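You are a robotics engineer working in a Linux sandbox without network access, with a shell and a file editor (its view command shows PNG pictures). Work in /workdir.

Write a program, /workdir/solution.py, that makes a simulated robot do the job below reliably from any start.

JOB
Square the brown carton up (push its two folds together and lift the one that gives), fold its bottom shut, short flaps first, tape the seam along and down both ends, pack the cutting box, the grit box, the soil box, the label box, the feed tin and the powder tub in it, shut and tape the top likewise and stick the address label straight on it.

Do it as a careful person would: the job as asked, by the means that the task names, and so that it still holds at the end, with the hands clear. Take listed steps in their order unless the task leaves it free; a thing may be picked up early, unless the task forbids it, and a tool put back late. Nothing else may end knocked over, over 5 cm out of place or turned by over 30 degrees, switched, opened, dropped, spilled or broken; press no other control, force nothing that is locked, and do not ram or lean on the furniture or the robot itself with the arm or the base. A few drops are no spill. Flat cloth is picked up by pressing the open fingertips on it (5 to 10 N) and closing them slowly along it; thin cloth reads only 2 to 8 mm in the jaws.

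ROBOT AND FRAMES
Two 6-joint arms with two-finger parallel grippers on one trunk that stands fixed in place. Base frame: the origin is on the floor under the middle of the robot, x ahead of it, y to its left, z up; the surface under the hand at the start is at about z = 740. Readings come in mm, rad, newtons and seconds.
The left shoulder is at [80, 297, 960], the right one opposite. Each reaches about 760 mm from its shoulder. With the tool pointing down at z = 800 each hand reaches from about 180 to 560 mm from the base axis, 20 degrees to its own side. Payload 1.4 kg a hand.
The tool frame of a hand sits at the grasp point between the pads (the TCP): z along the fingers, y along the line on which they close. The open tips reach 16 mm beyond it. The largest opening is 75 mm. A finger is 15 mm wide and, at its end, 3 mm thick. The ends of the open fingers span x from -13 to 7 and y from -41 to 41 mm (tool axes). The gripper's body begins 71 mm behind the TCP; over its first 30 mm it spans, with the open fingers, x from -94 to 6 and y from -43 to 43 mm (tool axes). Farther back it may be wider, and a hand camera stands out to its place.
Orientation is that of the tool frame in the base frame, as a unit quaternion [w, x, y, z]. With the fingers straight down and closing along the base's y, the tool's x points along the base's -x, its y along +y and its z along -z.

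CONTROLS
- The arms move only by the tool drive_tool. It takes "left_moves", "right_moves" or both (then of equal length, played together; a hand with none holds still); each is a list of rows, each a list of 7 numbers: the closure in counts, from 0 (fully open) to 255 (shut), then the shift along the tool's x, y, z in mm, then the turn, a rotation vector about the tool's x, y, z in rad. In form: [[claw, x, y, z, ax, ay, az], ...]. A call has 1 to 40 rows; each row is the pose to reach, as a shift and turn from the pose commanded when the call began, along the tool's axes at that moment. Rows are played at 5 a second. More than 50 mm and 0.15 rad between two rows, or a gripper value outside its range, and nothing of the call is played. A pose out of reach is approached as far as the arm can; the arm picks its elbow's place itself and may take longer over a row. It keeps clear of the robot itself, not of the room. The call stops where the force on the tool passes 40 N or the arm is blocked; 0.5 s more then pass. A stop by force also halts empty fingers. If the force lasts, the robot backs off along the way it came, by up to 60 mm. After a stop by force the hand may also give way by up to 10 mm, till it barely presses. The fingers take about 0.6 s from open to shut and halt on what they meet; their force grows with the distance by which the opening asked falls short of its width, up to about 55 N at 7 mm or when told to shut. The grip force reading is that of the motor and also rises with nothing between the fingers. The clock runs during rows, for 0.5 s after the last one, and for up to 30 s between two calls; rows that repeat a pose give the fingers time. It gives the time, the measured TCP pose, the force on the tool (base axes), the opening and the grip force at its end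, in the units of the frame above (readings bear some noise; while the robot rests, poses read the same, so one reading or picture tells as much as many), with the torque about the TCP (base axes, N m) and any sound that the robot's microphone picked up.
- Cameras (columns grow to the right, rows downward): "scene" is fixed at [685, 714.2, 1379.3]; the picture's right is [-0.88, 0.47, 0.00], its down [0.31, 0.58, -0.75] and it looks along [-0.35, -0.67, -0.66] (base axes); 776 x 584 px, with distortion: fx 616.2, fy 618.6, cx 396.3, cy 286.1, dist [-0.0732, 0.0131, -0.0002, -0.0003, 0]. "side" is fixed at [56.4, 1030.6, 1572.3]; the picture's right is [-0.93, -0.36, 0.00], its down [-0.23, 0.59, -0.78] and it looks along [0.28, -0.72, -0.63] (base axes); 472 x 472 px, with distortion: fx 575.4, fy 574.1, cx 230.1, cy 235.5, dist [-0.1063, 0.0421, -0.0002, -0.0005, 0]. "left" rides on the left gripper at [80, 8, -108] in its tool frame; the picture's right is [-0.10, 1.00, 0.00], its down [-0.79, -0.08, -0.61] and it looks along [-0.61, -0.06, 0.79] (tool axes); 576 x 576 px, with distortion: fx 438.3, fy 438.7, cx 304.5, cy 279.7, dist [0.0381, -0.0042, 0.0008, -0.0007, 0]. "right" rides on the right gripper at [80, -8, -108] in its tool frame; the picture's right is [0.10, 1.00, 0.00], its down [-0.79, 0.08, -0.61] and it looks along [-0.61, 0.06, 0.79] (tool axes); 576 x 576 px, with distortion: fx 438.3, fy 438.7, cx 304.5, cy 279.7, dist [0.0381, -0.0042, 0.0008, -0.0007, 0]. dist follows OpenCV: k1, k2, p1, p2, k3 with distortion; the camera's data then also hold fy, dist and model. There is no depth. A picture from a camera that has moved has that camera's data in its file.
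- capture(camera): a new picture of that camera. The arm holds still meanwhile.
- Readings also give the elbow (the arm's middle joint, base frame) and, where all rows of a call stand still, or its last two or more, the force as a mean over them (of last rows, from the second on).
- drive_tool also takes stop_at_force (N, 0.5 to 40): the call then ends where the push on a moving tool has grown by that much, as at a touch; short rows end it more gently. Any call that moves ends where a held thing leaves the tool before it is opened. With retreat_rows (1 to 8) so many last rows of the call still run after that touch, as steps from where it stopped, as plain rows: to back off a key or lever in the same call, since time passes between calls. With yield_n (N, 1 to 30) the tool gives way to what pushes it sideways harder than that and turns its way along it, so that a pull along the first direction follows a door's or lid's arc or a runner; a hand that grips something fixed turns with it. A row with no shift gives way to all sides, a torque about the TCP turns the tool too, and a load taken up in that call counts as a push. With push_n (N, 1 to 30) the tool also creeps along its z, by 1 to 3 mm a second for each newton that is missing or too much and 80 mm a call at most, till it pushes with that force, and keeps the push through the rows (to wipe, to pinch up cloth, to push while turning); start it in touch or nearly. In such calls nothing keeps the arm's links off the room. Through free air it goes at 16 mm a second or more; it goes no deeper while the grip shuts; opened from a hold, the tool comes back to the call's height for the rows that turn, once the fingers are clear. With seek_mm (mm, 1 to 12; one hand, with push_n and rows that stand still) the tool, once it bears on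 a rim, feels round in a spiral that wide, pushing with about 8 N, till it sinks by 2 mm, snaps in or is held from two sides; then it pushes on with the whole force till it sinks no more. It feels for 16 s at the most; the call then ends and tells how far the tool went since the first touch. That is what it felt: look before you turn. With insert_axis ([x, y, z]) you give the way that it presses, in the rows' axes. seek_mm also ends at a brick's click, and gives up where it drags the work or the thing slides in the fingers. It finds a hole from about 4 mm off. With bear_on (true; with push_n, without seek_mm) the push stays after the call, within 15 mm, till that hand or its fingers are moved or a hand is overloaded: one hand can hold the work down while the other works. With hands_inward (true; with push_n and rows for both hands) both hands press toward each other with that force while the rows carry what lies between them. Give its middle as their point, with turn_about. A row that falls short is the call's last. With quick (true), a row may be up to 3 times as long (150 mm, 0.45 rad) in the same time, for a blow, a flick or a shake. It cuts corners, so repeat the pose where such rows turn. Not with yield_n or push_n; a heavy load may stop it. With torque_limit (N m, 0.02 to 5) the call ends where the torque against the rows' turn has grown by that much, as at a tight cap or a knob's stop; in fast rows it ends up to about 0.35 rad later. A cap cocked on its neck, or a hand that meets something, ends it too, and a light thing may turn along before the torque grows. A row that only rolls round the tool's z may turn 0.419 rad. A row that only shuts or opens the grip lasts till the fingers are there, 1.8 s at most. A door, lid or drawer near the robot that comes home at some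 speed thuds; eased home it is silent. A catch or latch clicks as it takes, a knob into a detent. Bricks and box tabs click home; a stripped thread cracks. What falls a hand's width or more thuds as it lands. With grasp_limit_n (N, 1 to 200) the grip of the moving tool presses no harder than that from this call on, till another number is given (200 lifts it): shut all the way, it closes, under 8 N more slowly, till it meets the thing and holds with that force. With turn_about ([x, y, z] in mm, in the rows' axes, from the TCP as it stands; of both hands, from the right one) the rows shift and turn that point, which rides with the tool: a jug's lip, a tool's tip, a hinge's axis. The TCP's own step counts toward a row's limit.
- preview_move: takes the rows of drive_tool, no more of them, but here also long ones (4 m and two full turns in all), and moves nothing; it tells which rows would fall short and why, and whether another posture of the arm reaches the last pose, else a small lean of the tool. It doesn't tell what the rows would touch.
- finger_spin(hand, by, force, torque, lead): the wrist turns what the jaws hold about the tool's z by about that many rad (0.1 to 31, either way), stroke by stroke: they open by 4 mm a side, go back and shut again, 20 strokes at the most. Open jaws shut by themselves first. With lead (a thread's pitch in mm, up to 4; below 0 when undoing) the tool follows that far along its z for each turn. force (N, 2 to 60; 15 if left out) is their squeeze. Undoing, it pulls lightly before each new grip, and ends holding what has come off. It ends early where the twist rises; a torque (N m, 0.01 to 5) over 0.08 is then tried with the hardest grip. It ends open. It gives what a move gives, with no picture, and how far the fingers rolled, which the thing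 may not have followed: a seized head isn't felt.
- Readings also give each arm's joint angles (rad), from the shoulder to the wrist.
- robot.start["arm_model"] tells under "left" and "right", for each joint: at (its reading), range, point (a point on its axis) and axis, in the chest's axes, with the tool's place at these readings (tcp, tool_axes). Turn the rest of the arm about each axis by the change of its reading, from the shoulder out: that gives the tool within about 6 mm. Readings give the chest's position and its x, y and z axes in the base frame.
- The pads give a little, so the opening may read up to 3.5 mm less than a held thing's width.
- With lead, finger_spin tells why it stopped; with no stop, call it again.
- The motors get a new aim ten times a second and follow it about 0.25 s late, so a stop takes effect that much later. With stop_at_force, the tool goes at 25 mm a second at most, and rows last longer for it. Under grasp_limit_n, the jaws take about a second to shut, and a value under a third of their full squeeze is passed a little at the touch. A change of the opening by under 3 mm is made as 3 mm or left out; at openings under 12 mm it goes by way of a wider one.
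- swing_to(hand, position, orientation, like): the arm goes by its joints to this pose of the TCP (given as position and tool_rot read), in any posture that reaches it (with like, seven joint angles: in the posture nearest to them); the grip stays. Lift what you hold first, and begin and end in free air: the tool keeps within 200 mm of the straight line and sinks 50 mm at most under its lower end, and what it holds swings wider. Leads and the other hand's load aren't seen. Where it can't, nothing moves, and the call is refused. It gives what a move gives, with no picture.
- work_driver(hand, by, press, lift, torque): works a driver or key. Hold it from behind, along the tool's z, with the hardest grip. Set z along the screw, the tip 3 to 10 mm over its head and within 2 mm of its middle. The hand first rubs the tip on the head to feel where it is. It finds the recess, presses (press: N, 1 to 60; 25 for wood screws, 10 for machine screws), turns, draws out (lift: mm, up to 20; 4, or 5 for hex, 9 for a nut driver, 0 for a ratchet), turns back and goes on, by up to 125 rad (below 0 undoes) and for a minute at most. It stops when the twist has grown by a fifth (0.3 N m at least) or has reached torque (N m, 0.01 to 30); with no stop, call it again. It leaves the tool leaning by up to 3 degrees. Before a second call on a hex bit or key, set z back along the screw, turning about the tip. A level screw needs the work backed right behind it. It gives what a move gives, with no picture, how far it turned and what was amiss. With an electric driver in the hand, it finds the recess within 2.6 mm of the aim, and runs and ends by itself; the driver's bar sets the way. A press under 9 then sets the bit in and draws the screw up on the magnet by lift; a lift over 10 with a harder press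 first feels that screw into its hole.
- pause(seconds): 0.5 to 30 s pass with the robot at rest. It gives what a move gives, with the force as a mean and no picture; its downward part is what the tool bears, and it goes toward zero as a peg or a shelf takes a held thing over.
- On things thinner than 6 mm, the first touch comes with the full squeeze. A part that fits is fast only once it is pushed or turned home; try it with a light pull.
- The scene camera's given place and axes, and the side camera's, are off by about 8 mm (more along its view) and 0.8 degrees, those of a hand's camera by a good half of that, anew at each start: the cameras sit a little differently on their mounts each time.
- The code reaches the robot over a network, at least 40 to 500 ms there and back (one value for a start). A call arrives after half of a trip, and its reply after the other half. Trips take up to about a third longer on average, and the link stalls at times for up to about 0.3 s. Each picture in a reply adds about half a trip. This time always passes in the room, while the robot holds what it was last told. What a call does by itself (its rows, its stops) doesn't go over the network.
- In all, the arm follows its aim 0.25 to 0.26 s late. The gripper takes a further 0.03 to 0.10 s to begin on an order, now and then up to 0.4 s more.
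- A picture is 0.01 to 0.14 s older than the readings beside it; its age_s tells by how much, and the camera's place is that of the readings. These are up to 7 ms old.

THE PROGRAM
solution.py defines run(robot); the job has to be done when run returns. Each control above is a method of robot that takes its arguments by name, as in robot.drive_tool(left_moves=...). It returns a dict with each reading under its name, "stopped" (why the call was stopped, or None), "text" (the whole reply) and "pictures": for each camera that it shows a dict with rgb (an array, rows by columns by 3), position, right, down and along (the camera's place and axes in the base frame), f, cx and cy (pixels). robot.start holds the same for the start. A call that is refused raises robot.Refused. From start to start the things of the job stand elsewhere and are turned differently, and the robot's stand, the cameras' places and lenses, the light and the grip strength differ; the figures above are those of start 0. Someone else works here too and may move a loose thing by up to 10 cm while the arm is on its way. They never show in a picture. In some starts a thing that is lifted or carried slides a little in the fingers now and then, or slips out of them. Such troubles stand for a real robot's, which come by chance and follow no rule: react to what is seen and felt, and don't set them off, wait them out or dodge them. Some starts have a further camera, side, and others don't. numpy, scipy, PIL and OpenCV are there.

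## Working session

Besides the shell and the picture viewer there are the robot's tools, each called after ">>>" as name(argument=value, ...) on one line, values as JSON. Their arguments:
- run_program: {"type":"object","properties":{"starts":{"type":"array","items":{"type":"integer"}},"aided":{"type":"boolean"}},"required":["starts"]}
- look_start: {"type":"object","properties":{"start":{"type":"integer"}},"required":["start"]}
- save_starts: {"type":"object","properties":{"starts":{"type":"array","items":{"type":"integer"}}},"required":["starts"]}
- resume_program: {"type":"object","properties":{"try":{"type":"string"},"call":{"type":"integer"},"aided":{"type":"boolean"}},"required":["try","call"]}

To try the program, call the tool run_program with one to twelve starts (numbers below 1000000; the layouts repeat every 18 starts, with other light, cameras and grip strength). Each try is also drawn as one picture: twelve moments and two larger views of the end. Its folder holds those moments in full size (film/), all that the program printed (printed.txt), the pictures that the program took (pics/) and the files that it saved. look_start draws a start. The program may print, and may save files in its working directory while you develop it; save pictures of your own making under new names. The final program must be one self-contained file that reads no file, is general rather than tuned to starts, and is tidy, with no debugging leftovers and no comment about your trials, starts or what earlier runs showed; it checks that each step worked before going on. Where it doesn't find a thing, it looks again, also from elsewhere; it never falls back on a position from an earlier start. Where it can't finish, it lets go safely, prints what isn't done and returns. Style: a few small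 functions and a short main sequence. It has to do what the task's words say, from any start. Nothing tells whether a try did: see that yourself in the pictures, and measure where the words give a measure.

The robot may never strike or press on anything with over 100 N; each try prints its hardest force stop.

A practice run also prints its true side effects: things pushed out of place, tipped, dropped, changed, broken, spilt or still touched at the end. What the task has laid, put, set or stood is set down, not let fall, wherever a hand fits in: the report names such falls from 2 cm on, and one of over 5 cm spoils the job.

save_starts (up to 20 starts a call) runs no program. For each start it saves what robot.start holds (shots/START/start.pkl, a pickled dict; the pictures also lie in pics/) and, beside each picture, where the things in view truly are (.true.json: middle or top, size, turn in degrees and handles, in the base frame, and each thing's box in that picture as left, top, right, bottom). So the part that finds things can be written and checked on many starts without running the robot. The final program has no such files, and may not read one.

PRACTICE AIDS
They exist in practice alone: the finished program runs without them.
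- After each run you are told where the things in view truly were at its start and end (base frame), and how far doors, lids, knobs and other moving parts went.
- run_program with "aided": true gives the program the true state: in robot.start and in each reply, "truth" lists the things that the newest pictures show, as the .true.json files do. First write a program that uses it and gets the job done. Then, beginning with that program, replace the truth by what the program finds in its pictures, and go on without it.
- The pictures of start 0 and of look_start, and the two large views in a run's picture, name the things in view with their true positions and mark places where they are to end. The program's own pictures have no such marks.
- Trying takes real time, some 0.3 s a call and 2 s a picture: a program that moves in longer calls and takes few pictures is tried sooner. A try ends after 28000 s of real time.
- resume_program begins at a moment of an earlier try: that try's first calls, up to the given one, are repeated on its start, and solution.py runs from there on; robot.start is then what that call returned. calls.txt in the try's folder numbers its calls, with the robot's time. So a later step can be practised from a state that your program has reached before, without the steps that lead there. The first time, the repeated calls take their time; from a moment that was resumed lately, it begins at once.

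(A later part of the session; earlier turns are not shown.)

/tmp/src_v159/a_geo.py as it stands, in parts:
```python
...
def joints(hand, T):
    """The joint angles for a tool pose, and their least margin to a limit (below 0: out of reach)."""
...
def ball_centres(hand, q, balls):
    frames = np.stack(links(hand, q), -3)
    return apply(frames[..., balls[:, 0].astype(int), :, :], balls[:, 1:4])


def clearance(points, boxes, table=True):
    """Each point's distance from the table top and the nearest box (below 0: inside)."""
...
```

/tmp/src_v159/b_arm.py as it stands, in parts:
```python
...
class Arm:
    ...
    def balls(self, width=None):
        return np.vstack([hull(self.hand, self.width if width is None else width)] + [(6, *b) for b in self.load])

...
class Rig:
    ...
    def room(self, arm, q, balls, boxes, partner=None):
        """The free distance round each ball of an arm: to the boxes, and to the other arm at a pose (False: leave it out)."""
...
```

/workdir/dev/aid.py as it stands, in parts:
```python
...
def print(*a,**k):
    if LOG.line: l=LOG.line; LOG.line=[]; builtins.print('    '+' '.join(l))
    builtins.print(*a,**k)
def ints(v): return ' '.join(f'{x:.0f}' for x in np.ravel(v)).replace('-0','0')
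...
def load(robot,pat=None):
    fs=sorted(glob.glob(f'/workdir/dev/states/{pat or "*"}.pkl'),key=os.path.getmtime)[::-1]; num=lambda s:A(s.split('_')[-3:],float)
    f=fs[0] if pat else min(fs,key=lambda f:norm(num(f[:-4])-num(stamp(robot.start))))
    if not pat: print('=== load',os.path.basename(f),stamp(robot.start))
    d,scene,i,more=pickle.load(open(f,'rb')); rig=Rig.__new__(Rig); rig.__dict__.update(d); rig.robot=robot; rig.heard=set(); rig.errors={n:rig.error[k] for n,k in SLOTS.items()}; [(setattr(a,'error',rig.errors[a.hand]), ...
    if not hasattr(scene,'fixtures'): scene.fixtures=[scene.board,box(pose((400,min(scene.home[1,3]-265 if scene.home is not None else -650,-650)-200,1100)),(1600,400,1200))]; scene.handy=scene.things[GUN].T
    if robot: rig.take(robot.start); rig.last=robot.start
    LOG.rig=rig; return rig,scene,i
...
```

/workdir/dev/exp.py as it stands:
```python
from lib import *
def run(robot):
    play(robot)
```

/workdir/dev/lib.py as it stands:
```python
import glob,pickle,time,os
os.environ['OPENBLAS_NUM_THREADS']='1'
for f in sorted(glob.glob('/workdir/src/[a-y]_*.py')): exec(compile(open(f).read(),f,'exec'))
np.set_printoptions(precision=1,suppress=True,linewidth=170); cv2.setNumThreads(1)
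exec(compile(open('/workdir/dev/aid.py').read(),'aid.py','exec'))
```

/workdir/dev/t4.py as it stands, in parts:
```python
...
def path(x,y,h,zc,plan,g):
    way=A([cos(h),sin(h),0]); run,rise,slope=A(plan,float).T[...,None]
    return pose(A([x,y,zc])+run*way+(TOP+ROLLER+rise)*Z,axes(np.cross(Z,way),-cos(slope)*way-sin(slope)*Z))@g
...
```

```bash
cd /workdir; cat src/e_see.py
```

```text
# ---------------------------------------------------------------- finding things by the outlines of their colours

# Hue, and the range of saturation over which a pixel comes to count as this colour.
TINTS = {'card': (-55, .06, .3), 'tape': (-54, .42, .56), 'gun': (-146, .1, .4), 'soil box': (-46, .25, .65), 'feed tin': (-79, .2, .7),
         'powder tub': (19, .1, .4), 'label box': (139, .1, .35), 'cutting box': (-124, .1, .45)}


@functools.lru_cache(32)
def shades(shot):
    """Each pixel's hue, saturation and brightness, freed of the camera's colour cast, and whether it is hidden."""
    logs = np.log(cv2.GaussianBlur(shot.rgb, (0, 0), .7).astype(np.float32) + 8)
    tint = logs[..., ::2] - logs[..., 1:2]
    for radius in (.3, .2):
        some = tint[::4, ::4].reshape(-1, 2)
        tint -= np.median(some[norm(some) <= max(radius, np.percentile(norm(some), 5))], axis=0)
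    return (*np.float16([heading(tint), norm(tint), logs.mean(2) - 5]), shot.clear() == 0)


@functools.lru_cache(56)
def colour_map(shot, colour):
    """How much each pixel is of a colour, from 0 to 1; for white and grey, its brightness."""
    hue, chroma, light = np.float32(shades(shot)[:3])
    if colour in TINTS:
        middle, low, high = TINTS[colour]
        return np.clip((chroma - low) / (high - low), 0, 1) * np.clip(2 - np.abs(hue - middle) / 11, 0, 1)
    return (light - chroma) / .6 if colour == 'white' else np.where(chroma < .25, light / .6, np.nan)


def outline(colour, T, size, count=3):
    """Points round a rectangle or, for one size, a disc in the xy plane of T, and their outward directions."""
    if len(size) == 1:
        outs = times(turn(Z, np.arange(0, 360, 90 / count)), X)
        points = outs * size[0] / 2
    else:
        outs = np.repeat([X, Y, -X, -Y], count, 0)
        points = (outs + np.tile(np.linspace(-.8, .8, count), 4)[:, None] * np.cross(Z, outs)) * (*size, 0) / 2
    back = ori(T).swapaxes(-1, -2)
    return colour, points @ back + pos(T)[..., None, :], outs @ back


def contrast(shots, outlines, gap):
    """For each of a batch of models the sum of the colour steps across its outlines, and how many were in view."""
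    total = seen = 0
    for colour, points, outs, *only in outlines:
        pairs = np.stack([points - gap * outs, points + gap * outs]).astype(np.float32)
        for shot in only or shots:
            sharp = colour_map(shot, colour)
            soft = cv2.GaussianBlur(sharp, (0, 0), np.clip(.35 * gap * shot.K[0, 0] / norm(points[0, 0] - pos(shot.T)), .5, 8))
            soft[shades(shot)[3]] = np.nan
            pixels = shot.project(pairs).reshape(2 * len(points), -1, 2)
            inner, outer = cv2.remap(soft, pixels, None, cv2.INTER_LINEAR, borderValue=np.nan).reshape(pairs.shape[:-1])
            total, seen = total + np.nansum(np.clip(inner - outer, -1, 1), 1), seen + np.isfinite(inner - outer).sum(1)
    return total, seen


def fit(shots, model, guess, spread, step, gaps=(12, 7, 4, 2.5, 1.6), doubt=np.inf):
    """The numbers within `spread` of a guess for which a model's outlines fit best, and the mean colour step there.

    `step` is the change of each number that moves the outlines by about 1 mm.
    """
    random, guess, spread, step = np.random.default_rng(0), A(guess, float), A(spread, float), A(step, float)
    count = int(np.clip(np.prod(1 + 1.6 * spread / (gaps[0] * step)), 300, 15000))
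    tries = np.vstack([guess, guess + spread * random.uniform(-1, 1, (count, len(guess)))])
    for gap in np.repeat(gaps, 2):
        total, seen = np.hstack([contrast(shots, model(some), gap) for some in np.array_split(tries, len(tries) // 3000 + 1)])
        score = total - ((tries - guess) / doubt) ** 2 @ np.ones(len(guess))
        order, leaders = np.argsort(-score), []
        while len(order) and len(leaders) < gap:
            kin = norm((tries[order] - tries[order[0]]) / step) < 2.5 * gap
            leaders.append(tries[order[kin][:4]].mean(0))
            order = order[~kin]
        best = score.argmax()
        tries = np.repeat(leaders, 400 // len(leaders), 0)
        tries = np.vstack([leaders, tries + .45 * gap * step * (spread > 0) * random.normal(size=tries.shape)])
    return tries[0], total[best] / (seen[best] + 10)


def flat_pose(numbers, height):
    """Level frames from rows of x, y and heading."""
    return pose(numbers[..., :3] * (1, 1, 0) + height * Z, turn(Z, numbers[..., 2]))


GUN, FEEDER = 'tape gun', 'label feeder'
SIZES = {'powder tub': (43, 43, 40), 'label box': (90, 34, 24), 'feed tin': (51, 51, 38), 'soil box': (90, 54, 40),
         'cutting box': (105, 44, 40), 'grit box': (85, 52, 38), GUN: (307, 125, 58), FEEDER: (142, 120, 75)}
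LABEL, LABEL_AT = A([114., 76]), pose((-14, 0, 37.5))


def thing(name, T):
    return Record(name=name, **vars(box(T, SIZES[name])))


def roll_outlines(T, count=3):
    face = T @ pose((37.5, 7.5, 22))
    return [outline('gun', face, (73,), count), outline('card', face, (106,), count)]


def thing_outlines(name, T):
    length, width, height = SIZES[name]
    top = moved(T, height / 2 * Z)
    if name == FEEDER:
        return [outline('white', T @ LABEL_AT, LABEL, 4)]
    if name == GUN:
        return roll_outlines(T) + [outline('gun', T @ pose((-88.5, -17.5, up)), (126, 22), 5) for up in (-13, 13)]
    if length == width:
        return [outline(name, moved(top, -down * Z), (length,)) for down in (0, 10)]
    if name not in TINTS:
        return [outline('grey', top, (length - 8, .78 * width))]
    return [outline('white', top, (length - 8, .78 * width))] + [outline(name, moved(top, -down * Z), (length, width)) for down in (0, height)]


def fit_thing(shots, name, guess, spread, strict=1.):
    """The thing as it is seen on the table, given how far its x, y and heading may be from a guess; None if it is not seen."""
    length, width, height = SIZES[name]
    numbers, quality = fit(shots, lambda n: thing_outlines(name, flat_pose(n, TABLE + height / 2)),
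                           guess, A(spread) * (1, 1, length > width), (1, 1, 140 / length))
    note('thing', name, numbers, quality, shots)  # DEV
    return thing(name, flat_pose(numbers, TABLE + height / 2)) if quality / strict > {GUN: .1, FEEDER: .2}.get(name, .16) else None


def refit(shots, item, shift=115, strict=1.):
    guess = (*pos(item.T)[:2], heading(item.T[:3, 0]))
    return fit_thing(shots, item.name, guess, (shift, shift, {GUN: 180, FEEDER: 45}.get(item.name, 90)), strict)


def carton_edges(carton):
    """Points on the edges of the carton's panels, and their outward directions."""
    parts = [outline('card', b.T @ pose(R=axes(X, Y)), 2 * b.half[1:], 4)[1:] for b in carton.panels()]
    return [np.concatenate(part, -2) for part in zip(*parts)]


def border(shot, carton):
    """Which of the carton's edge points lie on its border in a picture, and the directions straight across the border there."""
    points, outs = carton_edges(carton)
    normals, covered = np.repeat([b.T[:3, 0] for b in carton.panels()], 16, 0), np.zeros(shot.rgb.shape[:2], np.uint8)
    across = unit(np.cross(np.cross(normals, outs), points - pos(shot.T)))
    across *= np.sign((across * outs).sum(1, keepdims=True))
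    for b in carton.panels():
        corners = shot.project(apply(b.T, A(list(itertools.product((-1, 1), repeat=3))) * b.half))
        cv2.fillConvexPoly(covered, cv2.convexHull(np.int32(corners.clip(-5000, 5000))), 1)
    free = ndimage.map_coordinates(covered, shot.project(points + 5 * across).T[::-1], order=0) == 0
    return free, across[free], np.abs((across * normals).sum(1, keepdims=True))[free] * across[free] * CARD / 2


def resting(carton):
    """The carton raised or lowered on to the table."""
    lowest = np.min([b.T[..., 2, 3] - np.abs(b.T[..., 2, :3]) @ b.half for b in carton.panels()], axis=0)
    return carton.but(T=moved(carton.T, (TABLE - lowest)[..., None] * Z))


def fit_carton(shots, cartons, shift=110, swing=30, corner=5, flaps=0, tilt=0):
    """The carton as it is seen, given the states it may be in and how far its place, heading, corner and flaps may differ; or None.

    With a tilt, one of its long sides may be up on something; it is still given as level.
    """
    def attempt(carton):
        def varied(n):
            T = pose(n[..., :3] * (1, 1, 0), turn(Z, n[..., 2]) @ ori(carton.T) @ turn(X, n[..., 3]))
            return resting(Carton(T, np.maximum(2, n[..., 4]), n[..., 5:]))

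        def model(n):
            points = carton_edges(varied(n))[0]
            return [('card', points[:, free] + skin, across, shot) for shot, (free, across, skin) in zip(shots, borders)]
        upper = (np.arange(8) < 4) == (carton.T[2, 2] > 0)
        numbers, shape = np.r_[pos(carton.T)[:2], 0, 0, carton.corner, carton.flaps], np.r_[tilt, corner * (carton.corner > 2), flaps * upper]
        for spread, gaps in ((np.r_[shift, shift, swing, tilt, 0 * shape[1:]], (18, 10)), (np.r_[5 + corner, 5 + corner, 4, shape], (9, 6)),
                             (np.r_[4, 4, 2, shape / 3], (5, 3.5)), (np.r_[2, 2, 1, shape / 6], (3, 2))):
            borders = [border(shot, varied(numbers)) for shot in shots]
            numbers = fit(shots, model, numbers, spread, np.r_[1, 1, .45, .5, .5, [.8] * 8], gaps, np.r_[[np.inf] * 4, shape[1:] + 1])[0]
        total, seen = contrast(shots, model(numbers[None]), 4)
        return varied(numbers * (np.arange(13) != 3)), total[0] / (seen[0] + 10)
    found, quality = max(map(attempt, cartons), key=lambda result: result[1])
    note('carton', found, cartons[0], quality, shots)  # DEV
    return found if quality > .42 else None


def find_board(points):
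    """The sloping board, from the features that lie above the other things."""
    high = points[(points[:, 2] > TABLE + 50) & (points[:, 0] > 450)]
    back = high[:, 0] - (high[:, 2] - 873) * np.tan(np.radians(28))
    on = np.abs(back - np.median(back)) < 20
    if on.sum() < 10:
        raise Failed('the board is not seen')
    slope, at = np.polyfit(high[on, 1], back[on], 1)
    low, top = high[on, 1].min(), high[on, 1].max()
    face = pose((at + slope * (low + top) / 2, (low + top) / 2, 873), turn(Z, -np.degrees(slope)) @ turn(Y, 28.))
    return box(face @ pose(30 * X), (60, max(430, 840 - (top - low)), 304))


class Scene:
    """Where the things are, as last seen."""

    def __init__(self, board):
        self.fixtures, self.things, self.packed, self.carton = [board], {}, [], None
        self.shots = []         # the newest pictures
        self.spot = None        # where the carton is to stand
        self.home = None        # where the tape gun belongs
        self.handy = None       # where it lies ready for taping

    def room(self, *but):
        return self.fixtures + [item for name, item in self.things.items() if name not in but]

    def boxes(self, *but):
        return self.room(*but) + (self.carton.panels() if self.carton else [])

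    def on_table(self, points):
        """How far points lie inside the part of the table that the things' first places show to be there."""
        return np.minimum(points[..., 0] - self.near, self.left - points[..., 1])


def seek(rig, scene, what, target, finder, shots=(), arms=None, distance=480):
    """Looks at a place, and again from elsewhere, until the finder sees its thing in the pictures."""
    found, shots = shots and finder(shots), list(shots)
    scene.shots = shots
    for bearing in (45, -10, 80):
        if found:
            return found
        for arm in rig.arms if arms is None else arms:
            shots.append(look(rig, arm, target, distance, scene.boxes(), -bearing * arm.side))
        shots += [rig.shoot(name) for name in rig.fixed]
        found = finder(shots)
    if not found:
        raise Failed(f'the {what} is not seen')
    return found


def see_thing(rig, scene, name):
    item = scene.things[name]
    arm, other = rig.arms if item.T[1, 3] > -60 and not rig.left.force.any() else rig.arms[::-1]
    if not other.force.any():
        park(rig, other, scene.boxes())

    def finder(shots):
        return refit(shots, item) or len(shots) > 3 and refit(shots, item, 240, 1.4)
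    item.T = seek(rig, scene, name, pos(item.T), finder, arms=[arm], distance=360).T
    return item


def see_carton(rig, scene, expected=None, arms=None, **doubts):
    """Finds the carton anew; the first of the expected states is the likely one."""
    expected = expected or [scene.carton]
    scene.carton = expected[0]

    def finder(shots):
        for more in ({}, {'shift': 230, 'swing': 60}, {'shift': 110, 'tilt': 22}):
            found = fit_carton(shots, expected, **{**doubts, **more})
            if found:
                return found
    scene.carton = seek(rig, scene, 'carton', pos(scene.carton.T), finder, arms=arms)
    return scene.carton


def align_camera(shot, scene):
    """Corrects a fixed camera's place by the outlines of the things, where features have left it off."""
    free, across, skin = border(shot, scene.carton)
    outlines = [('card', carton_edges(scene.carton)[0][free] + skin, across)]
    outlines += [part for name, item in scene.things.items() for part in thing_outlines(name, item.T)]

    def model(n):
        back = shot.T @ inv(nudge(n)) @ inv(shot.T)
        return [(colour, apply(back[:, None], points), outs) for colour, points, outs in outlines]
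    step = np.r_[3, 3, 4, A([1, 1, 3]) / 1200]
    change, quality = fit([shot], model, np.zeros(6), (0, 0, 0, .035, .035, .02), step, (12, 7))
    change, quality = fit([shot], model, change, 3 * step, step, (5, 3.5, 2.5, 2), 4 * step)
    note('align', shot.name, change[:3], 1000 * change[3:], 100 * quality)  # DEV
    if quality > .15:
        shot.error += change
        shot.T = shot.place(shot.error)


def refine_board(shots, board):
    """The board as its outline is seen."""
    face = board.T @ pose(-30 * X) @ pose(R=axes(X, Y))

    def varied(n):
        return pose(pos(face) + n[..., :3] * (1, 1, 0), turn(Z, n[..., 2]) @ ori(face))
    numbers, quality = fit(shots, lambda n: [outline('white', varied(n), (420, 297), 8)], np.zeros(3), (20, 130, 6), (1, 1, .3), (14, 8, 5, 3))
    note('board', numbers, 100 * quality)  # DEV
    return box(varied(numbers) @ pose(R=axes(X, Y).T) @ pose(30 * X), (60, 436, 304)) if quality > .12 else board


def find_things(rig):
    """Calibrates the arms and cameras and finds everything on the table."""
    shots = survey(rig)
    scene = Scene(find_board(calibrate(rig, shots)))
    for arm in rig.arms:
        arm.aim = arm.T
    regions = {GUN: ((470, -420, 5), (170, 170, 35)), FEEDER: ((690, -260, 0), (180, 200, 40))}
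    for name in SIZES:
        guess, spread = regions.get(name, ((480, 200, 0), (320, 300, 90)))
        scene.things[name] = seek(rig, scene, name, A([*guess[:2], TABLE]), lambda s: fit_thing(s, name, guess, spread), shots)
    flat = lying(A([430, 90, TABLE + CARD]), -Y, 2.)
    scene.carton = seek(rig, scene, 'carton', pos(flat.T), lambda s: fit_carton(s, [flat], 190, 35), shots)
    for shot in shots:
        if shot.name in rig.fixed:
            align_camera(shot, scene)
    wall = min(scene.things[GUN].T[1, 3] - 265, -650)       # the table ends at a wall, no nearer than this
    scene.fixtures = [refine_board(shots, *scene.fixtures), box(pose((400, wall - 200, 1100)), (1600, 400, 1200))]
    points = np.vstack([apply(item.T, rim(item.half)) for item in scene.things.values()])
    scene.near, scene.left = min(points[:, 0].min(), scene.carton.T[0, 3] - 120), points[:, 1].max()
    return scene
```

```bash
cd /workdir; cat src/g_turn.py; sed -n '/^def fold_in/,$p' src/i_tape.py; ls runs/159_start53 runs/159_start53/pics | tail -30; sed -n '636,675p' runs/159_start53/calls.txt | cut -c1-200
```

```text
# ---------------------------------------------------------------- turning the carton between both hands

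def work_spot(scene, room):
    """A level frame, y along the seam, where the carton stands free and the hands reach it well."""
    spots = A(list(itertools.product(range(372, 443, 10), range(-100, 1, 10), range(130, 147, 4))), float)
    frames = pose(spots * (1, 1, 0), turn(Z, spots[:, 2] - 90))
    cost = norm((spots - (412, -60, 138)) / (15, 25, 5)) ** 2 + crowding(frames, rim(A([90, 125])), room, 35) / 3
    cost += crowding(frames, [(a, b, 0) for a in (-25, 25) for b in (-160, 150)], room, 22) / 3
    return frames[(cost + (np.maximum(0, 95 - scene.on_table(pos(frames))) / 8) ** 2).argmin()]


def somersault(carton, place, degrees):
    """Stages from a carton on the table to one turned head over heels that stands at a place (a level frame, y along the seam)."""
    stages = [carton]
    level = pose(pos(carton.T), axes(Z, np.cross(carton.T[:3, 0] * np.sign(carton.T[1, 0]), Z)))
    own = ori(level).T @ ori(carton.T)
    parts = np.linspace(0, 1, int(abs(degrees) / 22) + 1)
    for part, lift in [(p, 28) for p in parts] + [(1, -1)]:
        frame = between(level, place, part)
        now = carton.but(T=pose(pos(frame) * (1, 1, 0), ori(frame) @ turn(Y, part * degrees) @ own))
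        lowest = min(b.T[2, 3] - np.abs(b.T[2, :3]) @ b.half for b in now.panels())
        stages.append(now.but(T=moved(now.T, (TABLE + lift - lowest) * Z)))
    return stages


def level_frame(carton):
    """The frame on the table under the carton whose y runs along the seam."""
    return pose(pos(carton.T) * (1, 1, 0), axes(Z, np.cross(seam_of(carton), Z)))


def end_paths(rig, frames, room):
    """Paths and directions for shut fingertips that come to bear with one outer edge on the end walls, on the y axis of each frame."""
    paths, ways = {}, {}
    for arm in rig.arms:
        ways[arm] = -arm.side * frames[:, :3, 1]
        places = pos(frames) - (LENGTH / 2 + CARD) * ways[arm]
        liking = [pointing(w, 40) + (np.maximum(0, .6 - np.abs(ORIENTATIONS[:, :, 1] @ w)) / .04) ** 2 for w in ways[arm]]
        stages = [(p, 10 * w, room + [box(T, (380, LENGTH + 2 * CARD, 380))], like) for p, w, T, like in zip(places, ways[arm], frames, liking)]
        near = (places[0] - 20 * ways[arm][0], .01 * ways[arm][0], *stages[0][2:])
        paths[arm] = fingertip_path(rig, arm, [near] + stages, 8)
    return paths, ways


def carry(rig, carton, place, room, plan, squeeze, degrees=0):
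    """Takes the carton between the fingertips of both hands to a place, turning it about its seam on the way.

    The plan's rows are the part of the way, the fingertips' place across the seam and their height.
    """
    plan = A(plan, float)
    frames = between(level_frame(carton), place, plan[:, 0])
    paths, ways = end_paths(rig, frames @ pose(plan[:, 1:2] * X + (TABLE + plan[:, 2:]) * Z), room)
    forces = {arm: squeeze * way for arm, way in ways.items()}
    for arm, path in paths.items():
        arm.width, arm.point = 0, TIP
        rig.travel(arm, path[0], room + carton.panels())
    paths = at_stage(paths, slice(1, None))
    rig.move({arm: moved(path[0], -7 * ways[arm][0]) for arm, path in paths.items()}, speed=50)
    rig.settle(*rig.arms, within=1.5, tries=2)
    rig.move(at_stage(paths, [0, 0]), {arm: [0 * Z, f[0]] for arm, f in forces.items()}, speed=30, rest=2)
    lead = dict.fromkeys(paths, 0)
    for i, frame in list(enumerate(frames))[1:]:
        rig.move({arm: moved(path[i], lead[arm]) for arm, path in paths.items()}, at_stage(forces, i), speed=50)
        if sum(arm.ahead @ ways[arm][i] for arm in paths) > 25:
            break
        misses, seam = A([arm.ahead + lead[arm] for arm in paths]), frame[:3, 1]
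        misses -= np.outer((misses - misses.mean(0)) @ seam, seam)
        lead = {arm: lead[arm] - .6 * miss for arm, miss in zip(paths, misses)}
    rig.move({arm: [moved(arm.aim, -4 * ways[arm][-1]), moved(arm.aim, 25 * (Z - ways[arm][-1]))] for arm in paths}, dict.fromkeys(paths, 0 * Z), speed=60)
    T = place @ inv(frames[0]) @ carton.T
    return resting(carton.but(T=pose(pos(T), turn(place[:3, 1], degrees) @ ori(T))))


def stand_up(rig, carton, place, room):
    """Pinches the upper flap at its left edge, with the right hand as a stop across from it, and stands the tube on end."""
    left, right = rig.arms
    stages = somersault(carton, place, 90)
    k = 1 if carton.T[2, 1] > 0 else 3
    F = carton.flap(k)
    side = np.sign(F[1, 1])
    choices = A(list(itertools.product((50, 58, 66), range(-20, 21, 10), (0, 6, 12))), float)
    tilts = np.r_[1, np.linspace(1, 0, len(stages) - 2), 0]
    paths = A([c.flap(k) @ pose(side * (LENGTH / 2 - 11) * Y + choices[:, :1] * Z, turn(X, side * choices[:, 1])
                                @ turn(Z, -side * tilt * choices[:, 2]) @ axes(-side * Y, -Z)) for c, tilt in zip(stages, tilts)])
    costs = A([rig.strain(left, T, room, width=26, partner=False, point=np.zeros(3)) for T in (*paths, paths[0] @ pose(-35 * Z))])
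    best = (costs.max(0) + norm((choices - (66, 0, 0)) / (16, 20, 9)) ** 2).argmin()
    path, way = paths[:, best], -side * F[:3, 1]
    note('cost', 'pinch', costs[:, best].max())  # DEV
    edge, bulge = apply(F, (-12, -side * (LENGTH / 2 + 2), 55)), (-way @ ORIENTATIONS @ SHANK.T).max(1)
    stop = fingertip_path(rig, right, [(edge, -5 * way, room + carton.panels(), pointing(-Z, 20) + (np.maximum(0, bulge - 8) / 2) ** 2)])[0]
    left.width, left.point, right.width, right.point = 26, np.zeros(3), 0, TIP
    rig.travel(right, moved(stop, 35 * way), room + carton.panels())
    rig.travel(left, moved(path[0], -45 * way), room + carton.panels())
    rig.move({left: moved(path[0], -38 * way), right: moved(stop, 4 * way)}, speed=40)
    rig.settle(left, right, within=1.5, tries=2)
    rig.move({left: path[0], right: stop}, {left: 5 * way, right: -5 * way}, speed=35)
    rig.grip(left, 0)
    rig.move({left: path[0], right: moved(stop, 50 * way + 20 * Z)}, {left: 0 * Z, right: 0 * Z})
    park(rig, right, room + carton.panels())
    left.weight, left.centre = 1.3, apply(inv(path[0]), pos(carton.T))
    for i in range(1, len(stages) - 1):
        rig.move({left: path[i]}, speed=100)
    left.weight = 0
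    rig.move({left: path[-1]}, speed=40, rest=2)
    rig.grip(left, 26)
    rig.move({left: moved(path[-1], -45 * path[-1][:3, 2])}, speed=60)
    return resting(stages[-1].folded({upper_flaps(stages[-1])[0][0]: 16}))


def bring(rig, scene, within, spot=None):
    """Slides the standing carton until it is near enough to a spot, its own if none is given."""
    spot = scene.spot if spot is None else spot
    for _ in range(3):
        now, height = level_frame(scene.carton), min(scene.carton.T[2, 3] - TABLE + 15, 115)
        if norm(pos(now) - pos(spot)) < within and apart(ori(now), ori(spot)) < within / 3:
            return
        plan = [(part, 0, height) for part in (0, .5, .9, 1, 1)]
        see_carton(rig, scene, [carry(rig, scene.carton, spot, scene.room(), plan, 9 if scene.packed else 6)], corner=10)


def shear(rig, carton, room, past):
    """Pinches two flaps of the standing tube from above and shifts them till its corner is past square, and back."""
    stages, (shorts, longs) = [carton.but(corner=c) for c in np.r_[np.linspace(carton.corner, past, 4), (past + 91) / 2, 91]], upper_flaps(carton)
    ways = A(list(itertools.product(range(-60, 61, 30), range(-60, 61, 10), (0, 180))), float)
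    pinches, paths = pose(ways[:, :1] * Y + (FLAP - 3) * Z, turn(X, ways[:, 1]) @ axes(-Z, Y) @ turn(Z, ways[:, 2])), {}
    for arm, ks in [(rig.left, longs[1:]), (rig.right, (longs[0], shorts[1]))] * 2:
        arm.width, arm.point = 30, np.zeros(3)
        options = A([np.concatenate([c.flap(k) @ pinches for k in ks]) for c in stages])
        partner = paths.get(rig.other(arm), [False] * len(stages))
        costs = [rig.strain(arm, moved(T, lift * Z), room + c.panels(), partner=other) for c, T, other in zip(stages, options, partner) for lift in (0, 38)]
        costs = np.max(costs, 0) + np.tile(norm(ways[:, :2] / (60, 40)) ** 2, len(ks))
        note('cost', 'shear', costs.min(), (costs.argmin() // len(ways), *ways[costs.argmin() % len(ways)]))  # DEV
        paths[arm] = options[:, costs.argmin()]
    for arm, path in paths.items():
        rig.travel(arm, moved(path[0], 38 * Z), room + carton.panels())
    rig.settle(*paths, within=2, tries=2)
    rig.move(at_stage(paths, 0), speed=50)
    rig.move(at_stage(paths, 0), widths=dict.fromkeys(paths, 0), rest=3)
    rig.move(at_stage(paths, slice(1, 4)), speed=40, rest=3)
    rig.move(at_stage(paths, slice(4, None)), speed=40, rest=2)
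    rig.move(at_stage(paths, -1), widths=dict.fromkeys(paths, 30), rest=1)
    rig.move({arm: moved(arm.aim, 38 * Z) for arm in paths}, speed=60)
    return stages[-1]


def true_up(rig, scene):
    """Squares the standing tube again, since one that is askew collapses under a push on its ends."""
    for past in (97, 103, 136, 136):
        carton = scene.carton
        if abs(carton.corner - 90) < 4.5 or carton.flaps.max() > 35:
            return
        see_carton(rig, scene, [shear(rig, carton, scene.room(), 136 if carton.corner < 70 else past if carton.corner < 90 else 88), carton], corner=15, flaps=8)
    raise Failed('the standing carton does not stay square')


def stand_on_end(rig, scene):
    if scene.carton.corner < 84:
        square_up(rig, scene)
    standing = stand_up(rig, scene.carton, scene.spot @ pose(14 * Y), scene.room())
    if see_carton(rig, scene, [standing, scene.carton], corner=8, flaps=12).T[2, 2] < .5:
        raise Failed('the carton still lies on its side')


# Lifted by its near side, the carton swings on to the far one; lifted low by its open end, it swings on to its bottom.
LAYING_OVER = (0, -62, 141), (.4, -54, 168), (.8, -40, 195), (1, -25, 216), (1, -20, 216), (1, -12, 182), (1, 5, 150)
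RIGHTING = (0, -43, 52), (.3, -43, 76), (.7, -38, 98), (1, -32, 110), (1, -30, 100), (1, -30, 90)


def tape_on_top(shots, carton):
    top = level_frame(carton) @ pose((TABLE + HEIGHT + FLAP) * Z)
    return fit(shots, lambda n: [outline('tape', top @ flat_pose(n, 0), (48, LENGTH), 6)], (0, 0, 0), (15, 0, 5), (1, 1, .5), (7, 4))[1] > .15


def see_turned(rig, scene, expected):
    """Finds the carton with its bottom taped; if it stands, the tape tells which end is up."""
    carton = see_carton(rig, scene, expected, flaps=10)
    if abs(carton.T[2, 2]) > .5 and tape_on_top(scene.shots, carton) != (carton.T[2, 2] > 0):
        other_way = resting(carton.but(T=pose(pos(carton.T), turn(seam_of(carton), 180.) @ ori(carton.T)), flaps=expected[0].flaps))
        carton = fit_carton(scene.shots, [other_way], 20, 5, flaps=10) or other_way
    scene.carton = resting(carton.folded(dict.fromkeys(range(4), 90)))


def turn_over(rig, scene):
    for attempt in range(5):
        carton = scene.carton
        if carton.T[2, 2] < -.5:
            return
        plan, squeeze = (LAYING_OVER, 9) if carton.T[2, 2] > .5 else (RIGHTING, 8 - attempt)
        see_turned(rig, scene, [carry(rig, carton, scene.spot, scene.room(), plan, squeeze, 90), carton])
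    raise Failed('the carton does not come upright')
def fold_in(rig, scene):
    """Folds the short flaps of the upper end."""
    true_up(rig, scene)
    bring(rig, scene, 20)
    true_up(rig, scene)
    see_carton(rig, scene, [fold_short_flaps(rig, scene.carton, scene.room(), 122 if scene.packed else 150)], flaps=20)


def tape_is_seen(rig, scene):
    """Whether the pictures just taken, and more from other sides, show the seam taped."""
    carton = scene.carton
    right_end = pos(carton.T) - LENGTH / 2 * seam_of(carton)
    shots = scene.shots + [look(rig, rig.right, right_end, 300, scene.boxes(), 120)]
    with contextlib.suppress(Failed):
        return seek(rig, scene, 'tape', pos(carton.T), lambda shots: taped(shots, carton), shots)


def seal(rig, scene):
    """Folds the long flaps of the upper end and tapes them."""
    longs = upper_flaps(scene.carton)[1]
    if scene.carton.flaps[longs].min() > 80 and tape_is_seen(rig, scene):
        return
    bring(rig, scene, 30)
    bridged = bool(scene.packed) and scene.carton.flaps[longs].max() < 25
    shut = fold_long_flaps(rig, scene.carton, scene.room(), bridged, 65 if scene.packed else 15)
    carton = see_carton(rig, scene, [shut] + [shut.folded({k: 10}) for k in longs], [rig.right], shift=40)
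    if carton.flaps[longs].min() < 80:
        raise Failed('a long flap is not down')
    scene.carton = sprung = carton.folded(dict.fromkeys(longs, 48))
    draw_gun(rig, scene)
    tape_seam(rig, scene, carton)
    leave_gun(rig, scene, scene.things[GUN].T)
    if see_carton(rig, scene, [carton, sprung]).flaps[longs].min() < 80 or not tape_is_seen(rig, scene):
        raise Failed('the seam is not taped')
820_right.json
820_right.png
821_scene.json
821_scene.png
822_side.json
822_side.png
835_left.json
835_left.png
837_right.json
837_right.png
838_scene.json
838_scene.png
839_side.json
839_side.png
854_left.json
854_left.png
856_right.json
856_right.png
857_scene.json
857_scene.png
858_side.json
858_side.png
870_left.json
870_left.png
872_right.json
872_right.png
873_scene.json
873_scene.png
874_side.json
874_side.png
636 1288.5 s capture
637 1292.5 s drive_tool
638 1296.1 s drive_tool
639 1296.3 s capture
640 1297.6 s drive_tool
641 1298.8 s drive_tool
642 1299.9 s drive_tool
643 1301.3 s drive_tool
644 1304.2 s drive_tool
645 1305.5 s drive_tool
646 1312.6 s drive_tool
647 1315.0 s drive_tool
648 1316.7 s drive_tool
649 1318.0 s drive_tool
650 1319.2 s drive_tool
651 1321.1 s drive_tool
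652 1323.7 s drive_tool
653 1325.1 s drive_tool
654 1326.4 s drive_tool
655 1327.8 s drive_tool
656 1329.3 s drive_tool
657 1330.8 s drive_tool
658 1332.6 s drive_tool
659 1334.3 s drive_tool
660 1336.3 s drive_tool
661 1337.6 s drive_tool
662 1339.2 s drive_tool
663 1340.7 s drive_tool
664 1345.8 s drive_tool
665 1347.4 s drive_tool
666 1350.2 s drive_tool
667 1353.4 s drive_tool
668 1353.6 s capture
669 1356.8 s drive_tool
670 1357.0 s capture
671 1357.3 s capture
672 1357.7 s capture
673 1365.2 s drive_tool
674 1369.0 s drive_tool
675 1369.2 s capture
```

```bash
cd /workdir; sed -n '/^def rest_pose/,/^def survey/p;/^def park/,$p' src/d_calib.py | head -80; cd dev; cat > t21.py <<'E'
from lib import *
import glob
fs=sorted(glob.glob('/workdir/runs/159_start53/pics/*.png'))
print([os.path.basename(f)[:-4] for f in fs if 630<int(os.path.basename(f)[:3])<720])
E
python3 t21.py; ls ../runs/159_start53/film
```

```text
def rest_pose(arm):
    return links(arm.hand, np.radians([12 * arm.side, -35, 112, 70, 0, 0]))[-1]


def park(rig, arm, boxes):
def park(rig, arm, boxes):
    if norm(pos(arm.aim) - pos(rest_pose(arm))) > 1:
    if norm(pos(arm.aim) - pos(rest_pose(arm))) > 1:
        rig.travel(arm, rest_pose(arm), boxes, speed=260)
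        rig.travel(arm, rest_pose(arm), boxes, speed=260)




def survey(rig):
def survey(rig):
    """Pictures of the table from all cameras, with the hands in many postures well above it."""
    unknown, shots = [box(pose((450, 0, 790)), (900, 1600, 140)), box(pose((780, 0, 900)), (400, 1600, 400))], []
    park(rig, rig.left, unknown)
    for arm in (rig.right, rig.left):
        for q in np.radians(SURVEY[arm.hand]):
            rig.travel(arm, links(arm.hand, q)[-1], unknown, speed=260, rest=1)
            shots.append(rig.shoot(arm.hand))
        park(rig, arm, unknown)
    return shots + [rig.shoot(name) for name in rig.fixed]


def look(rig, arm, target, distance, boxes, bearing):
    """A picture of the target from a hand's camera, taken as nearly as may be along the bearing."""
    ways = A(list(itertools.product(range(-120, 121, 15), range(35, 86, 10), range(0, 360, 15))), float)
    ways = ways[np.abs(ways[:, 0] - bearing) <= 75]
    R = turn(Z, ways[:, 0]) @ turn(Y, ways[:, 1]) @ axes(X, -Y) @ turn(Z, ways[:, 2])
    poses = pose(target - distance * R[:, :, 2], R @ turn(X, -14.)) @ inv(arm.seat)
    cost = 3 * rig.strain(arm, poses, boxes, point=3 * BEYOND) + norm((ways[:, :2] - (bearing, 55)) / (25, 15)) ** 2
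    rig.travel(arm, poses[(cost + apart(ori(poses), ori(arm.aim)) / 90).argmin()], boxes, speed=260, rest=1)
    return rig.shoot(arm.hand)
['634_left', '636_right', '637_scene', '638_side', '650_left', '652_right', '653_scene', '654_side', '657_left', '675_left', '677_right', '678_scene', '679_side', '682_right', '711_left', '714_right', '715_scene', '716_side', '719_left']
00_0s.png
01_83s.png
02_176s.png
03_336s.png
04_601s.png
05_749s.png
06_866s.png
07_1113s.png
08_1357s.png
09_1497s.png
10_1613s.png
11_1707s.png
```

```bash
cd /workdir/dev; cat >> aid.py <<'E'
_route=Rig.route
def route(s,arm,start,goal,boxes,partner=None):
    path,cost=_route(s,arm,start,goal,boxes,partner)
    if cost>30 and partner is None and s.robot is not None and hasattr(s,'tag'):
        d={k:v for k,v in vars(s).items() if k not in('robot','last','shots','truth')}
        pickle.dump((d,arm.hand,start,goal,boxes,cost),open(f'/workdir/dev/routes/{s.tag}_{s.n}_{arm.hand}_{cost:.0f}.pkl','wb'))
    return path,cost
Rig.route=route
def load_route(f):
    d,hand,start,goal,boxes,cost=pickle.load(open(f,'rb')); rig=Rig.__new__(Rig); rig.__dict__.update(d); rig.robot=None; rig.errors={n:rig.error[k] for n,k in SLOTS.items()}
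    for a in rig.arms: a.error=rig.errors[a.hand]
    return rig,getattr(rig,hand),start,goal,boxes
E
mkdir -p routes; printf 'from lib import *\ndef run(robot):\n    play(robot,stop=7)\n' > exp.py; rm -f log* ../pics/a.png
```

```text
(no output)
```

>>> resume_program(try="159_start53", call=379, aided=true)

```text
start 53: the program ran to its end; ended at 2269 s after 795 calls; force stops 1, the hardest at 40 N; side effects: cutting box was let fall 2 cm into its place; picture: runs/160_start53/film.png
truly, at the start (base frame, mm): brown carton middle [415.0, 95.0, 742.0], turned -90.0 degrees; cutting box middle [236.0, 433.0, 760.0], turned -103.0 degrees; brown carton inside top [370.0, 96.0, 828.0], turned -90.0 degrees; grit box middle [309.0, 307.0, 759.0], turned -97.0 degrees; soil box middle [366.0, 438.0, 760.0], turned 56.0 degrees; label box middle [417.0, 323.0, 752.0], turned 128.0 degrees; feed tin middle [512.0, 347.0, 759.0], turned -120.0 degrees; powder tub middle [513.0, 461.0, 760.0], turned 161.0 degrees; address label middle [667.0, -128.0, 815.0], turned -83.0 degrees; brown carton back bottom flap middle [320.0, -74.0, 752.0], turned to 0.0 degrees (shut 90.0, open 0.0); brown carton front bottom flap middle [321.0, 96.0, 742.0], turned to 0.0 degrees (shut 90.0, open 0.0); brown carton left bottom flap middle [325.0, 131.0, 749.0], turned to 0.0 degrees (shut 90.0, open 0.0); brown carton back wall middle [414.0, -74.0, 752.0], turned to 178.0 degrees (shut 90.0, open 0.0); brown carton left wall middle [415.0, 131.0, 749.0], turned to 2.0 degrees (shut 90.0, open 0.0); brown carton back top flap middle [508.0, -75.0, 752.0], turned to 0.0 degrees (shut 90.0, open 0.0); brown carton front top flap middle [509.0, 95.0, 742.0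], turned to 0.0 degrees (shut 90.0, open 0.0)
truly, at the end (base frame, mm): brown carton middle [442.0, 11.0, 792.0], turned -37.0 degrees; cutting box middle [331.0, -86.0, 766.0], turned 142.0 degrees; soil box middle [419.0, -134.0, 767.0], turned -39.0 degrees; label box middle [362.0, -66.0, 784.0], turned 141.0 degrees; feed tin middle [461.0, -53.0, 766.0], turned -151.0 degrees; powder tub middle [474.0, -103.0, 767.0], turned 99.0 degrees; address label middle [667.0, -128.0, 815.0], turned -83.0 degrees; brown carton left top flap middle [288.0, 20.0, 882.0], turned to -4.7 degrees (shut 90.0, open 0.0); brown carton back top flap middle [332.0, -123.0, 886.0], turned to 0.7 degrees (shut 90.0, open 0.0); brown carton left wall middle [290.0, 18.0, 792.0], turned to 92.0 degrees (shut 90.0, open 0.0); brown carton front top flap middle [442.0, 10.0, 886.0], turned to 1.4 degrees (shut 90.0, open 0.0); brown carton back wall middle [332.0, -123.0, 792.0], turned to 88.0 degrees (shut 90.0, open 0.0); brown carton right top flap middle [484.0, -130.0, 882.0], turned to -0.0 degrees (shut 90.0, open 0.0); brown carton back bottom flap middle [358.0, -89.0, 742.0], turned to 90.0 degrees (shut 90.0, open 0.0); brown carton right wall middle [484.0, -130.0, 792.0], turned to 92.0 degrees (shut 90.0, open 0.0); brown carton front bottom flap middle [416.0, -23.0, 742.0], turned to 90.0 degrees (shut 90.0, open 0.0)
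truly, parts that move: brown carton back bottom flap turns from 90 (shut) to 0 (open) degrees: 0 at the start, -2.3 to 90.4 on the way, 90 at the end; brown carton front bottom flap turns from 90 (shut) to 0 (open) degrees: 0 at the start, -5 to 90.3 on the way, 90 at the end; brown carton left bottom flap turns from 90 (shut) to 0 (open) degrees: 0 at the start, 0 to 156.2 on the way, 89.7 at the end; brown carton back wall turns from 90 (shut) to 0 (open) degrees: 178 at the start, 45 to 178 on the way, 88 at the end; brown carton left wall turns from 90 (shut) to 0 (open) degrees: 2 at the start, 2 to 135 on the way, 92 at the end; brown carton back top flap turns from 90 (shut) to 0 (open) degrees: 0 at the start, -0.6 to 3.1 on the way, 0.7 at the end; brown carton front top flap turns from 90 (shut) to 0 (open) degrees: 0 at the start, -0.2 to 3.5 on the way, 1.4 at the end; brown carton left top flap turns from 90 (shut) to 0 (open) degrees: 0 at the start, -14.3 to 0 on the way, -4.7 at the end
```

```bash
cd /workdir; python3 dev/show.py | cut -c1-1300; ls dev/routes
```

```text
=== load 17-5110_6_379_791.20_252.7_249.3.pkl 791.20_252.6_249.3 |6@379 powdl>:14 router:159 [powder 421 e-7 4 0 q25/1] router:40 feedl>:14 feedl>:14 feedl>:15 feedl>:15 feedl>:15 feedl>:15 feedl>:15 feedl>:15 feedl>:15 feedl>:15 feedl>:15 feedl>:15
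Trouble: not all goods are packed feedl>:14 feedl>:14 feedl>:15 feedl>:14 feedl>:14 feedl>:15 <890 stopped in row 3 (left hand): the held thing left the tool>
Trouble: something slipped out of the left hand router:18 [feed ti 923 e-8 2 0 q27/1] cuttl:12 [cutting 994 e10 37 3 q27/1] gritl>:12 router:165 label>:20 label:17 [feel 28 28 28 29 27 27 26 27 26] [came along 37] <1157 stopped in row 4 (left hand): the held thing left the tool> [came along 33] <1163 stopped in row 1 (left hand): at 40 N>
DONE  end @1174 sim 2269
17-5110_1072_right_165.pkl
17-5110_419_right_159.pkl
17-5110_428_right_40.pkl
```

```bash
cd /workdir/dev; cp log_* /tmp/logs159/log160.txt; cat > t21.py <<'E'
from lib import *
for f in sorted(glob.glob('routes/*.pkl')):
    rig,arm,start,goal,boxes=load_route(f)
    print(f,'load',len(arm.load),'start',ints(pos(start)),ints(np.degrees(joints(arm.hand,start)[0])),'goal',ints(pos(goal)),ints(np.degrees(joints(arm.hand,goal)[0])))
    for partner in (None,False):
        path,cost=rig.route(arm,start,goal,boxes,partner)
        print(' partner',partner,'cost',round(cost),len(path))
    path,cost=rig.route(arm,start,goal,boxes)
    q=joints(arm.hand,path)[0]; balls=arm.balls()
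    for i in range(0,len(path),4):
        r=rig.room(arm,q[i],balls,boxes); r2=rig.room(arm,q[i],balls,boxes,False); k=r.argmin()
        c=ball_centres(arm.hand,q[i],balls)[k]
        which=np.argmin([clearance(c[None],[b],False)[0] for b in BODY+boxes])
        print('   ',i,ints(pos(path[i])),'room',round(r.min()),'noP',round(r2.min()),'ball',ints(balls[k]),'box',which-len(BODY),'of',len(boxes))
E
python3 t21.py; sed -n '/^6 pack/,$p' /tmp/logs159/log160.txt | cut -c1-400 | head -60
```

```text
routes/17-5110_1072_right_165.pkl load 3 start 271 164 828 61 59 52 70 0 106 goal 423 -51 1003 39 19 80 64 3 -100
 partner None cost 165 98
 partner False cost 165 98
    0 272 164 837 room 11 noP 11 ball 6 -84 0 -80 10 box 15 of 17
    4 272 165 871 room 15 noP 15 ball 6 -85 -22 -66 9 box 15 of 17
    8 283 161 893 room 15 noP 15 ball 6 -48 0 14 32 box 15 of 17
    12 308 153 903 room 2 noP 2 ball 6 -48 0 14 32 box 15 of 17
    16 334 144 915 room 6 noP 6 ball 6 -48 0 14 32 box 16 of 17
    20 359 132 928 room 10 noP 10 ball 6 -15 0 14 32 box 16 of 17
    24 384 118 943 room 17 noP 17 ball 6 -15 0 14 32 box 16 of 17
    28 408 101 960 room 28 noP 28 ball 6 -15 0 14 32 box 16 of 17
    32 430 82 979 room 41 noP 41 ball 6 -15 0 14 32 box 16 of 17
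    36 450 60 1000 room 46 noP 46 ball 1 0 0 130 42 box -1 of 17
    40 446 47 998 room 47 noP 47 ball 1 0 0 130 42 box -1 of 17
    44 443 35 997 room 42 noP 42 ball 6 -15 0 14 32 box 16 of 17
    48 440 23 996 room 37 noP 37 ball 6 -15 0 14 32 box 16 of 17
    52 438 11 996 room 34 noP 34 ball 6 -15 0 14 32 box 16 of 17
    56 436 0 997 room 32 noP 32 ball 6 -15 0 14 32 box 16 of 17
    60 435 -10 997 room 31 noP 31 ball 6 -15 0 14 32 box 16 of 17
    64 434 -19 998 room 31 noP 31 ball 6 -15 0 14 32 box 16 of 17
    68 434 -27 999 room 32 noP 32 ball 6 -15 0 14 32 box 16 of 17
    72 433 -34 1000 room 33 noP 33 ball 6 -32 0 14 32 box 16 of 17
    76 433 -39 1001 room 34 noP 34 ball 6 -48 0 14 32 box 16 of 17
    80 432 -44 1002 room 34 noP 34 ball 6 -48 0 14 32 box 16 of 17
    84 431 -47 1002 room 36 noP 36 ball 6 -48 0 14 32 box 16 of 17
    88 429 -50 1002 room 39 noP 39 ball 6 -48 0 14 32 box 16 of 17
    92 427 -51 1003 room 44 noP 44 ball 6 -48 0 14 32 box 16 of 17
    96 423 -51 1003 room 50 noP 50 ball 6 -48 0 14 32 box 16 of 17
routes/17-5110_419_right_159.pkl load 0 start 223 -210 1061 26 -24 105 79 7 -13 goal 514 82 827 49 73 30 55 -44 60
 partner None cost 159 53
 partner False cost 159 53
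    0 230 -205 1061 room 53 noP 53 ball 1 0 0 130 42 box -1 of 22
    4 257 -182 1057 room 58 noP 58 ball 1 0 0 130 42 box -1 of 22
    8 282 -152 1052 room 61 noP 61 ball 1 0 0 130 42 box -1 of 22
    12 303 -117 1045 room 63 noP 63 ball 1 0 0 130 42 box -1 of 22
    16 319 -77 1036 room 63 noP 63 ball 1 0 0 130 42 box -1 of 22
    20 329 -33 1025 room 62 noP 62 ball 1 0 0 130 42 box -1 of 22
    24 333 13 1013 room 59 noP 59 ball 1 0 0 130 42 box -1 of 22
    28 330 60 1000 room 56 noP 56 ball 1 0 0 130 42 box -1 of 22
    32 362 77 983 room 48 noP 48 ball 6 4 38 14 2 box 21 of 22
    36 395 90 960 room 17 noP 17 ball 6 4 -38 14 2 box 21 of 22
    40 428 97 932 room 13 noP 13 ball 6 2 -41 -20 4 box 21 of 22
    44 460 98 900 room 5 noP 5 ball 6 -6 -48 -52 12 box 21 of 22
    48 489 93 865 room 6 noP 6 ball 6 -3 -58 -66 9 box 21 of 22
    52 514 82 827 room 16 noP 16 ball 6 -3 -58 -66 9 box 21 of 22
routes/17-5110_428_right_40.pkl load 3 start 508 83 827 49 71 34 53 -44 60 goal 451 -101 999 39 21 82 58 -46 76
 partner None cost 40 60
 partner False cost 40 60
    0 497 88 837 room 13 noP 13 ball 6 80 -8 -108 21 box 12 of 21
    4 466 95 880 room 14 noP 14 ball 6 -4 -33 -80 10 box 20 of 21
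    8 464 75 929 room 7 noP 7 ball 6 80 -8 -108 21 box 19 of 21
    12 458 52 976 room 23 noP 23 ball 6 5 0 12 29 box 20 of 21
    16 447 25 1018 room 44 noP 44 ball 1 0 0 130 42 box -1 of 21
    20 433 -5 1055 room 50 noP 50 ball 1 0 0 130 42 box -1 of 21
    24 415 -37 1087 room 56 noP 56 ball 1 0 0 130 42 box -1 of 21
    28 393 -70 1113 room 61 noP 61 ball 1 0 0 130 42 box -1 of 21
    32 369 -102 1132 room 63 noP 63 ball 1 0 0 130 42 box -1 of 21
    36 343 -135 1146 room 62 noP 62 ball 1 0 0 130 42 box -1 of 21
    40 343 -143 1139 room 61 noP 61 ball 1 0 0 130 42 box -1 of 21
    44 367 -130 1114 room 63 noP 63 ball 1 0 0 130 42 box -1 of 21
    48 391 -119 1087 room 63 noP 63 ball 1 0 0 130 42 box -1 of 21
    52 415 -110 1057 room 61 noP 61 ball 1 0 0 130 42 box -1 of 21
    56 436 -104 1024 room 58 noP 58 ball 1 0 0 130 42 box -1 of 21
6 pack @379
    powdl>:14 c401(408 -53 h141 k92 f0 1 0 1) c418 powdr:9 router:159 [powder  421 e-7 4 0 q25/1] router:40 c445 feedl>:14 c469 feedl>:14 [feed ti 472 e3 2 0 q40/1] c493 feedl>:15 [feed ti 496 e4 3 0 q40/1] c519 feedl>:15 [feed ti 522 e4 2 0 q40/1] c544 feedl>:15 [feed ti 547 e3 1 0 q41/1] c568 feedl>:15 [feed ti 571 e3 2 0 q41/1] c594 feedl>:15 [feed ti 597 e4 1 0 q42/1] c619 feedl>:15 [feed ti 6
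Trouble: not all goods are packed
    c752 feedl>:14 [feed ti 755 e4 1 0 q41/1] c778 feedl>:14 [feed ti 781 e3 2 0 q41/1] c803 feedl>:15 [feed ti 806 e3 2 0 q41/1] c829 feedl>:14 [feed ti 832 e4 2 0 q41/1] c854 feedl>:14 [feed ti 857 e4 2 0 q41/1] c880 feedl>:15 [feed ti 883 e3 1 0 q41/1] <890 stopped in row 3 (left hand): the held thing left the tool>
Trouble: something slipped out of the left hand
    [feed ti 896 e0 3 0 q30/3] c904 tip:4 c920 feedr:5 router:18 [feed ti 923 e-8 2 0 q27/1] c948 c964 soill:6 [soil bo 967 e-1 -3 0 q40/1]
  c991 at 373 -60 h141 k92 f[90 90 90 90 0 1 -1 0] | guess 17 9 0 r3 | seen 1 3 0 r1 k-1 f[1 3 2 2] q69/4
    cuttl:12 [cutting 994 e10 37 3 q27/1] [cutting 998 e1 -3 1 q42/3]
  c1023 at 358 -47 h141 k92 f[90 90 90 90 0 1 -4 0] | guess 16 -10 0 r0 | seen 1 1 0 r1 k-1 f[1 3 2 0] q70/4
    tip:5 c1039 gritl>:12 [grit bo 1042 e3 2 -1 q38/1] c1064 gritr:8 router:165
  c1089 at 410 -61 h131 k92 f[90 90 90 90 0 1 -4 1] | guess -21 10 0 r8 | seen 0 1 0 r0 k-1 f[3 3 4 0] q73/4
    label>:20 c1113 c1130 label:17 [feel 28] [feel 28] [feel 28] [feel 29] [feel 27] [feel 27] [feel 26] [feel 27] [feel 26] [came along 37] <1157 stopped in row 4 (left hand): the held thing left the tool> [came along 33] <1163 stopped in row 1 (left hand): at 40 N>
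  c1173 at 376 -60 h142 k92 f[90 90 90 90 0 1 -5 1] | guess 12 -2 0 r3 | seen 1 2 0 r0 k-0 f[1 2 2 1] q74/4
DONE 
  end @1174 sim 2269 real 1079 cpu 84 mem 408
```

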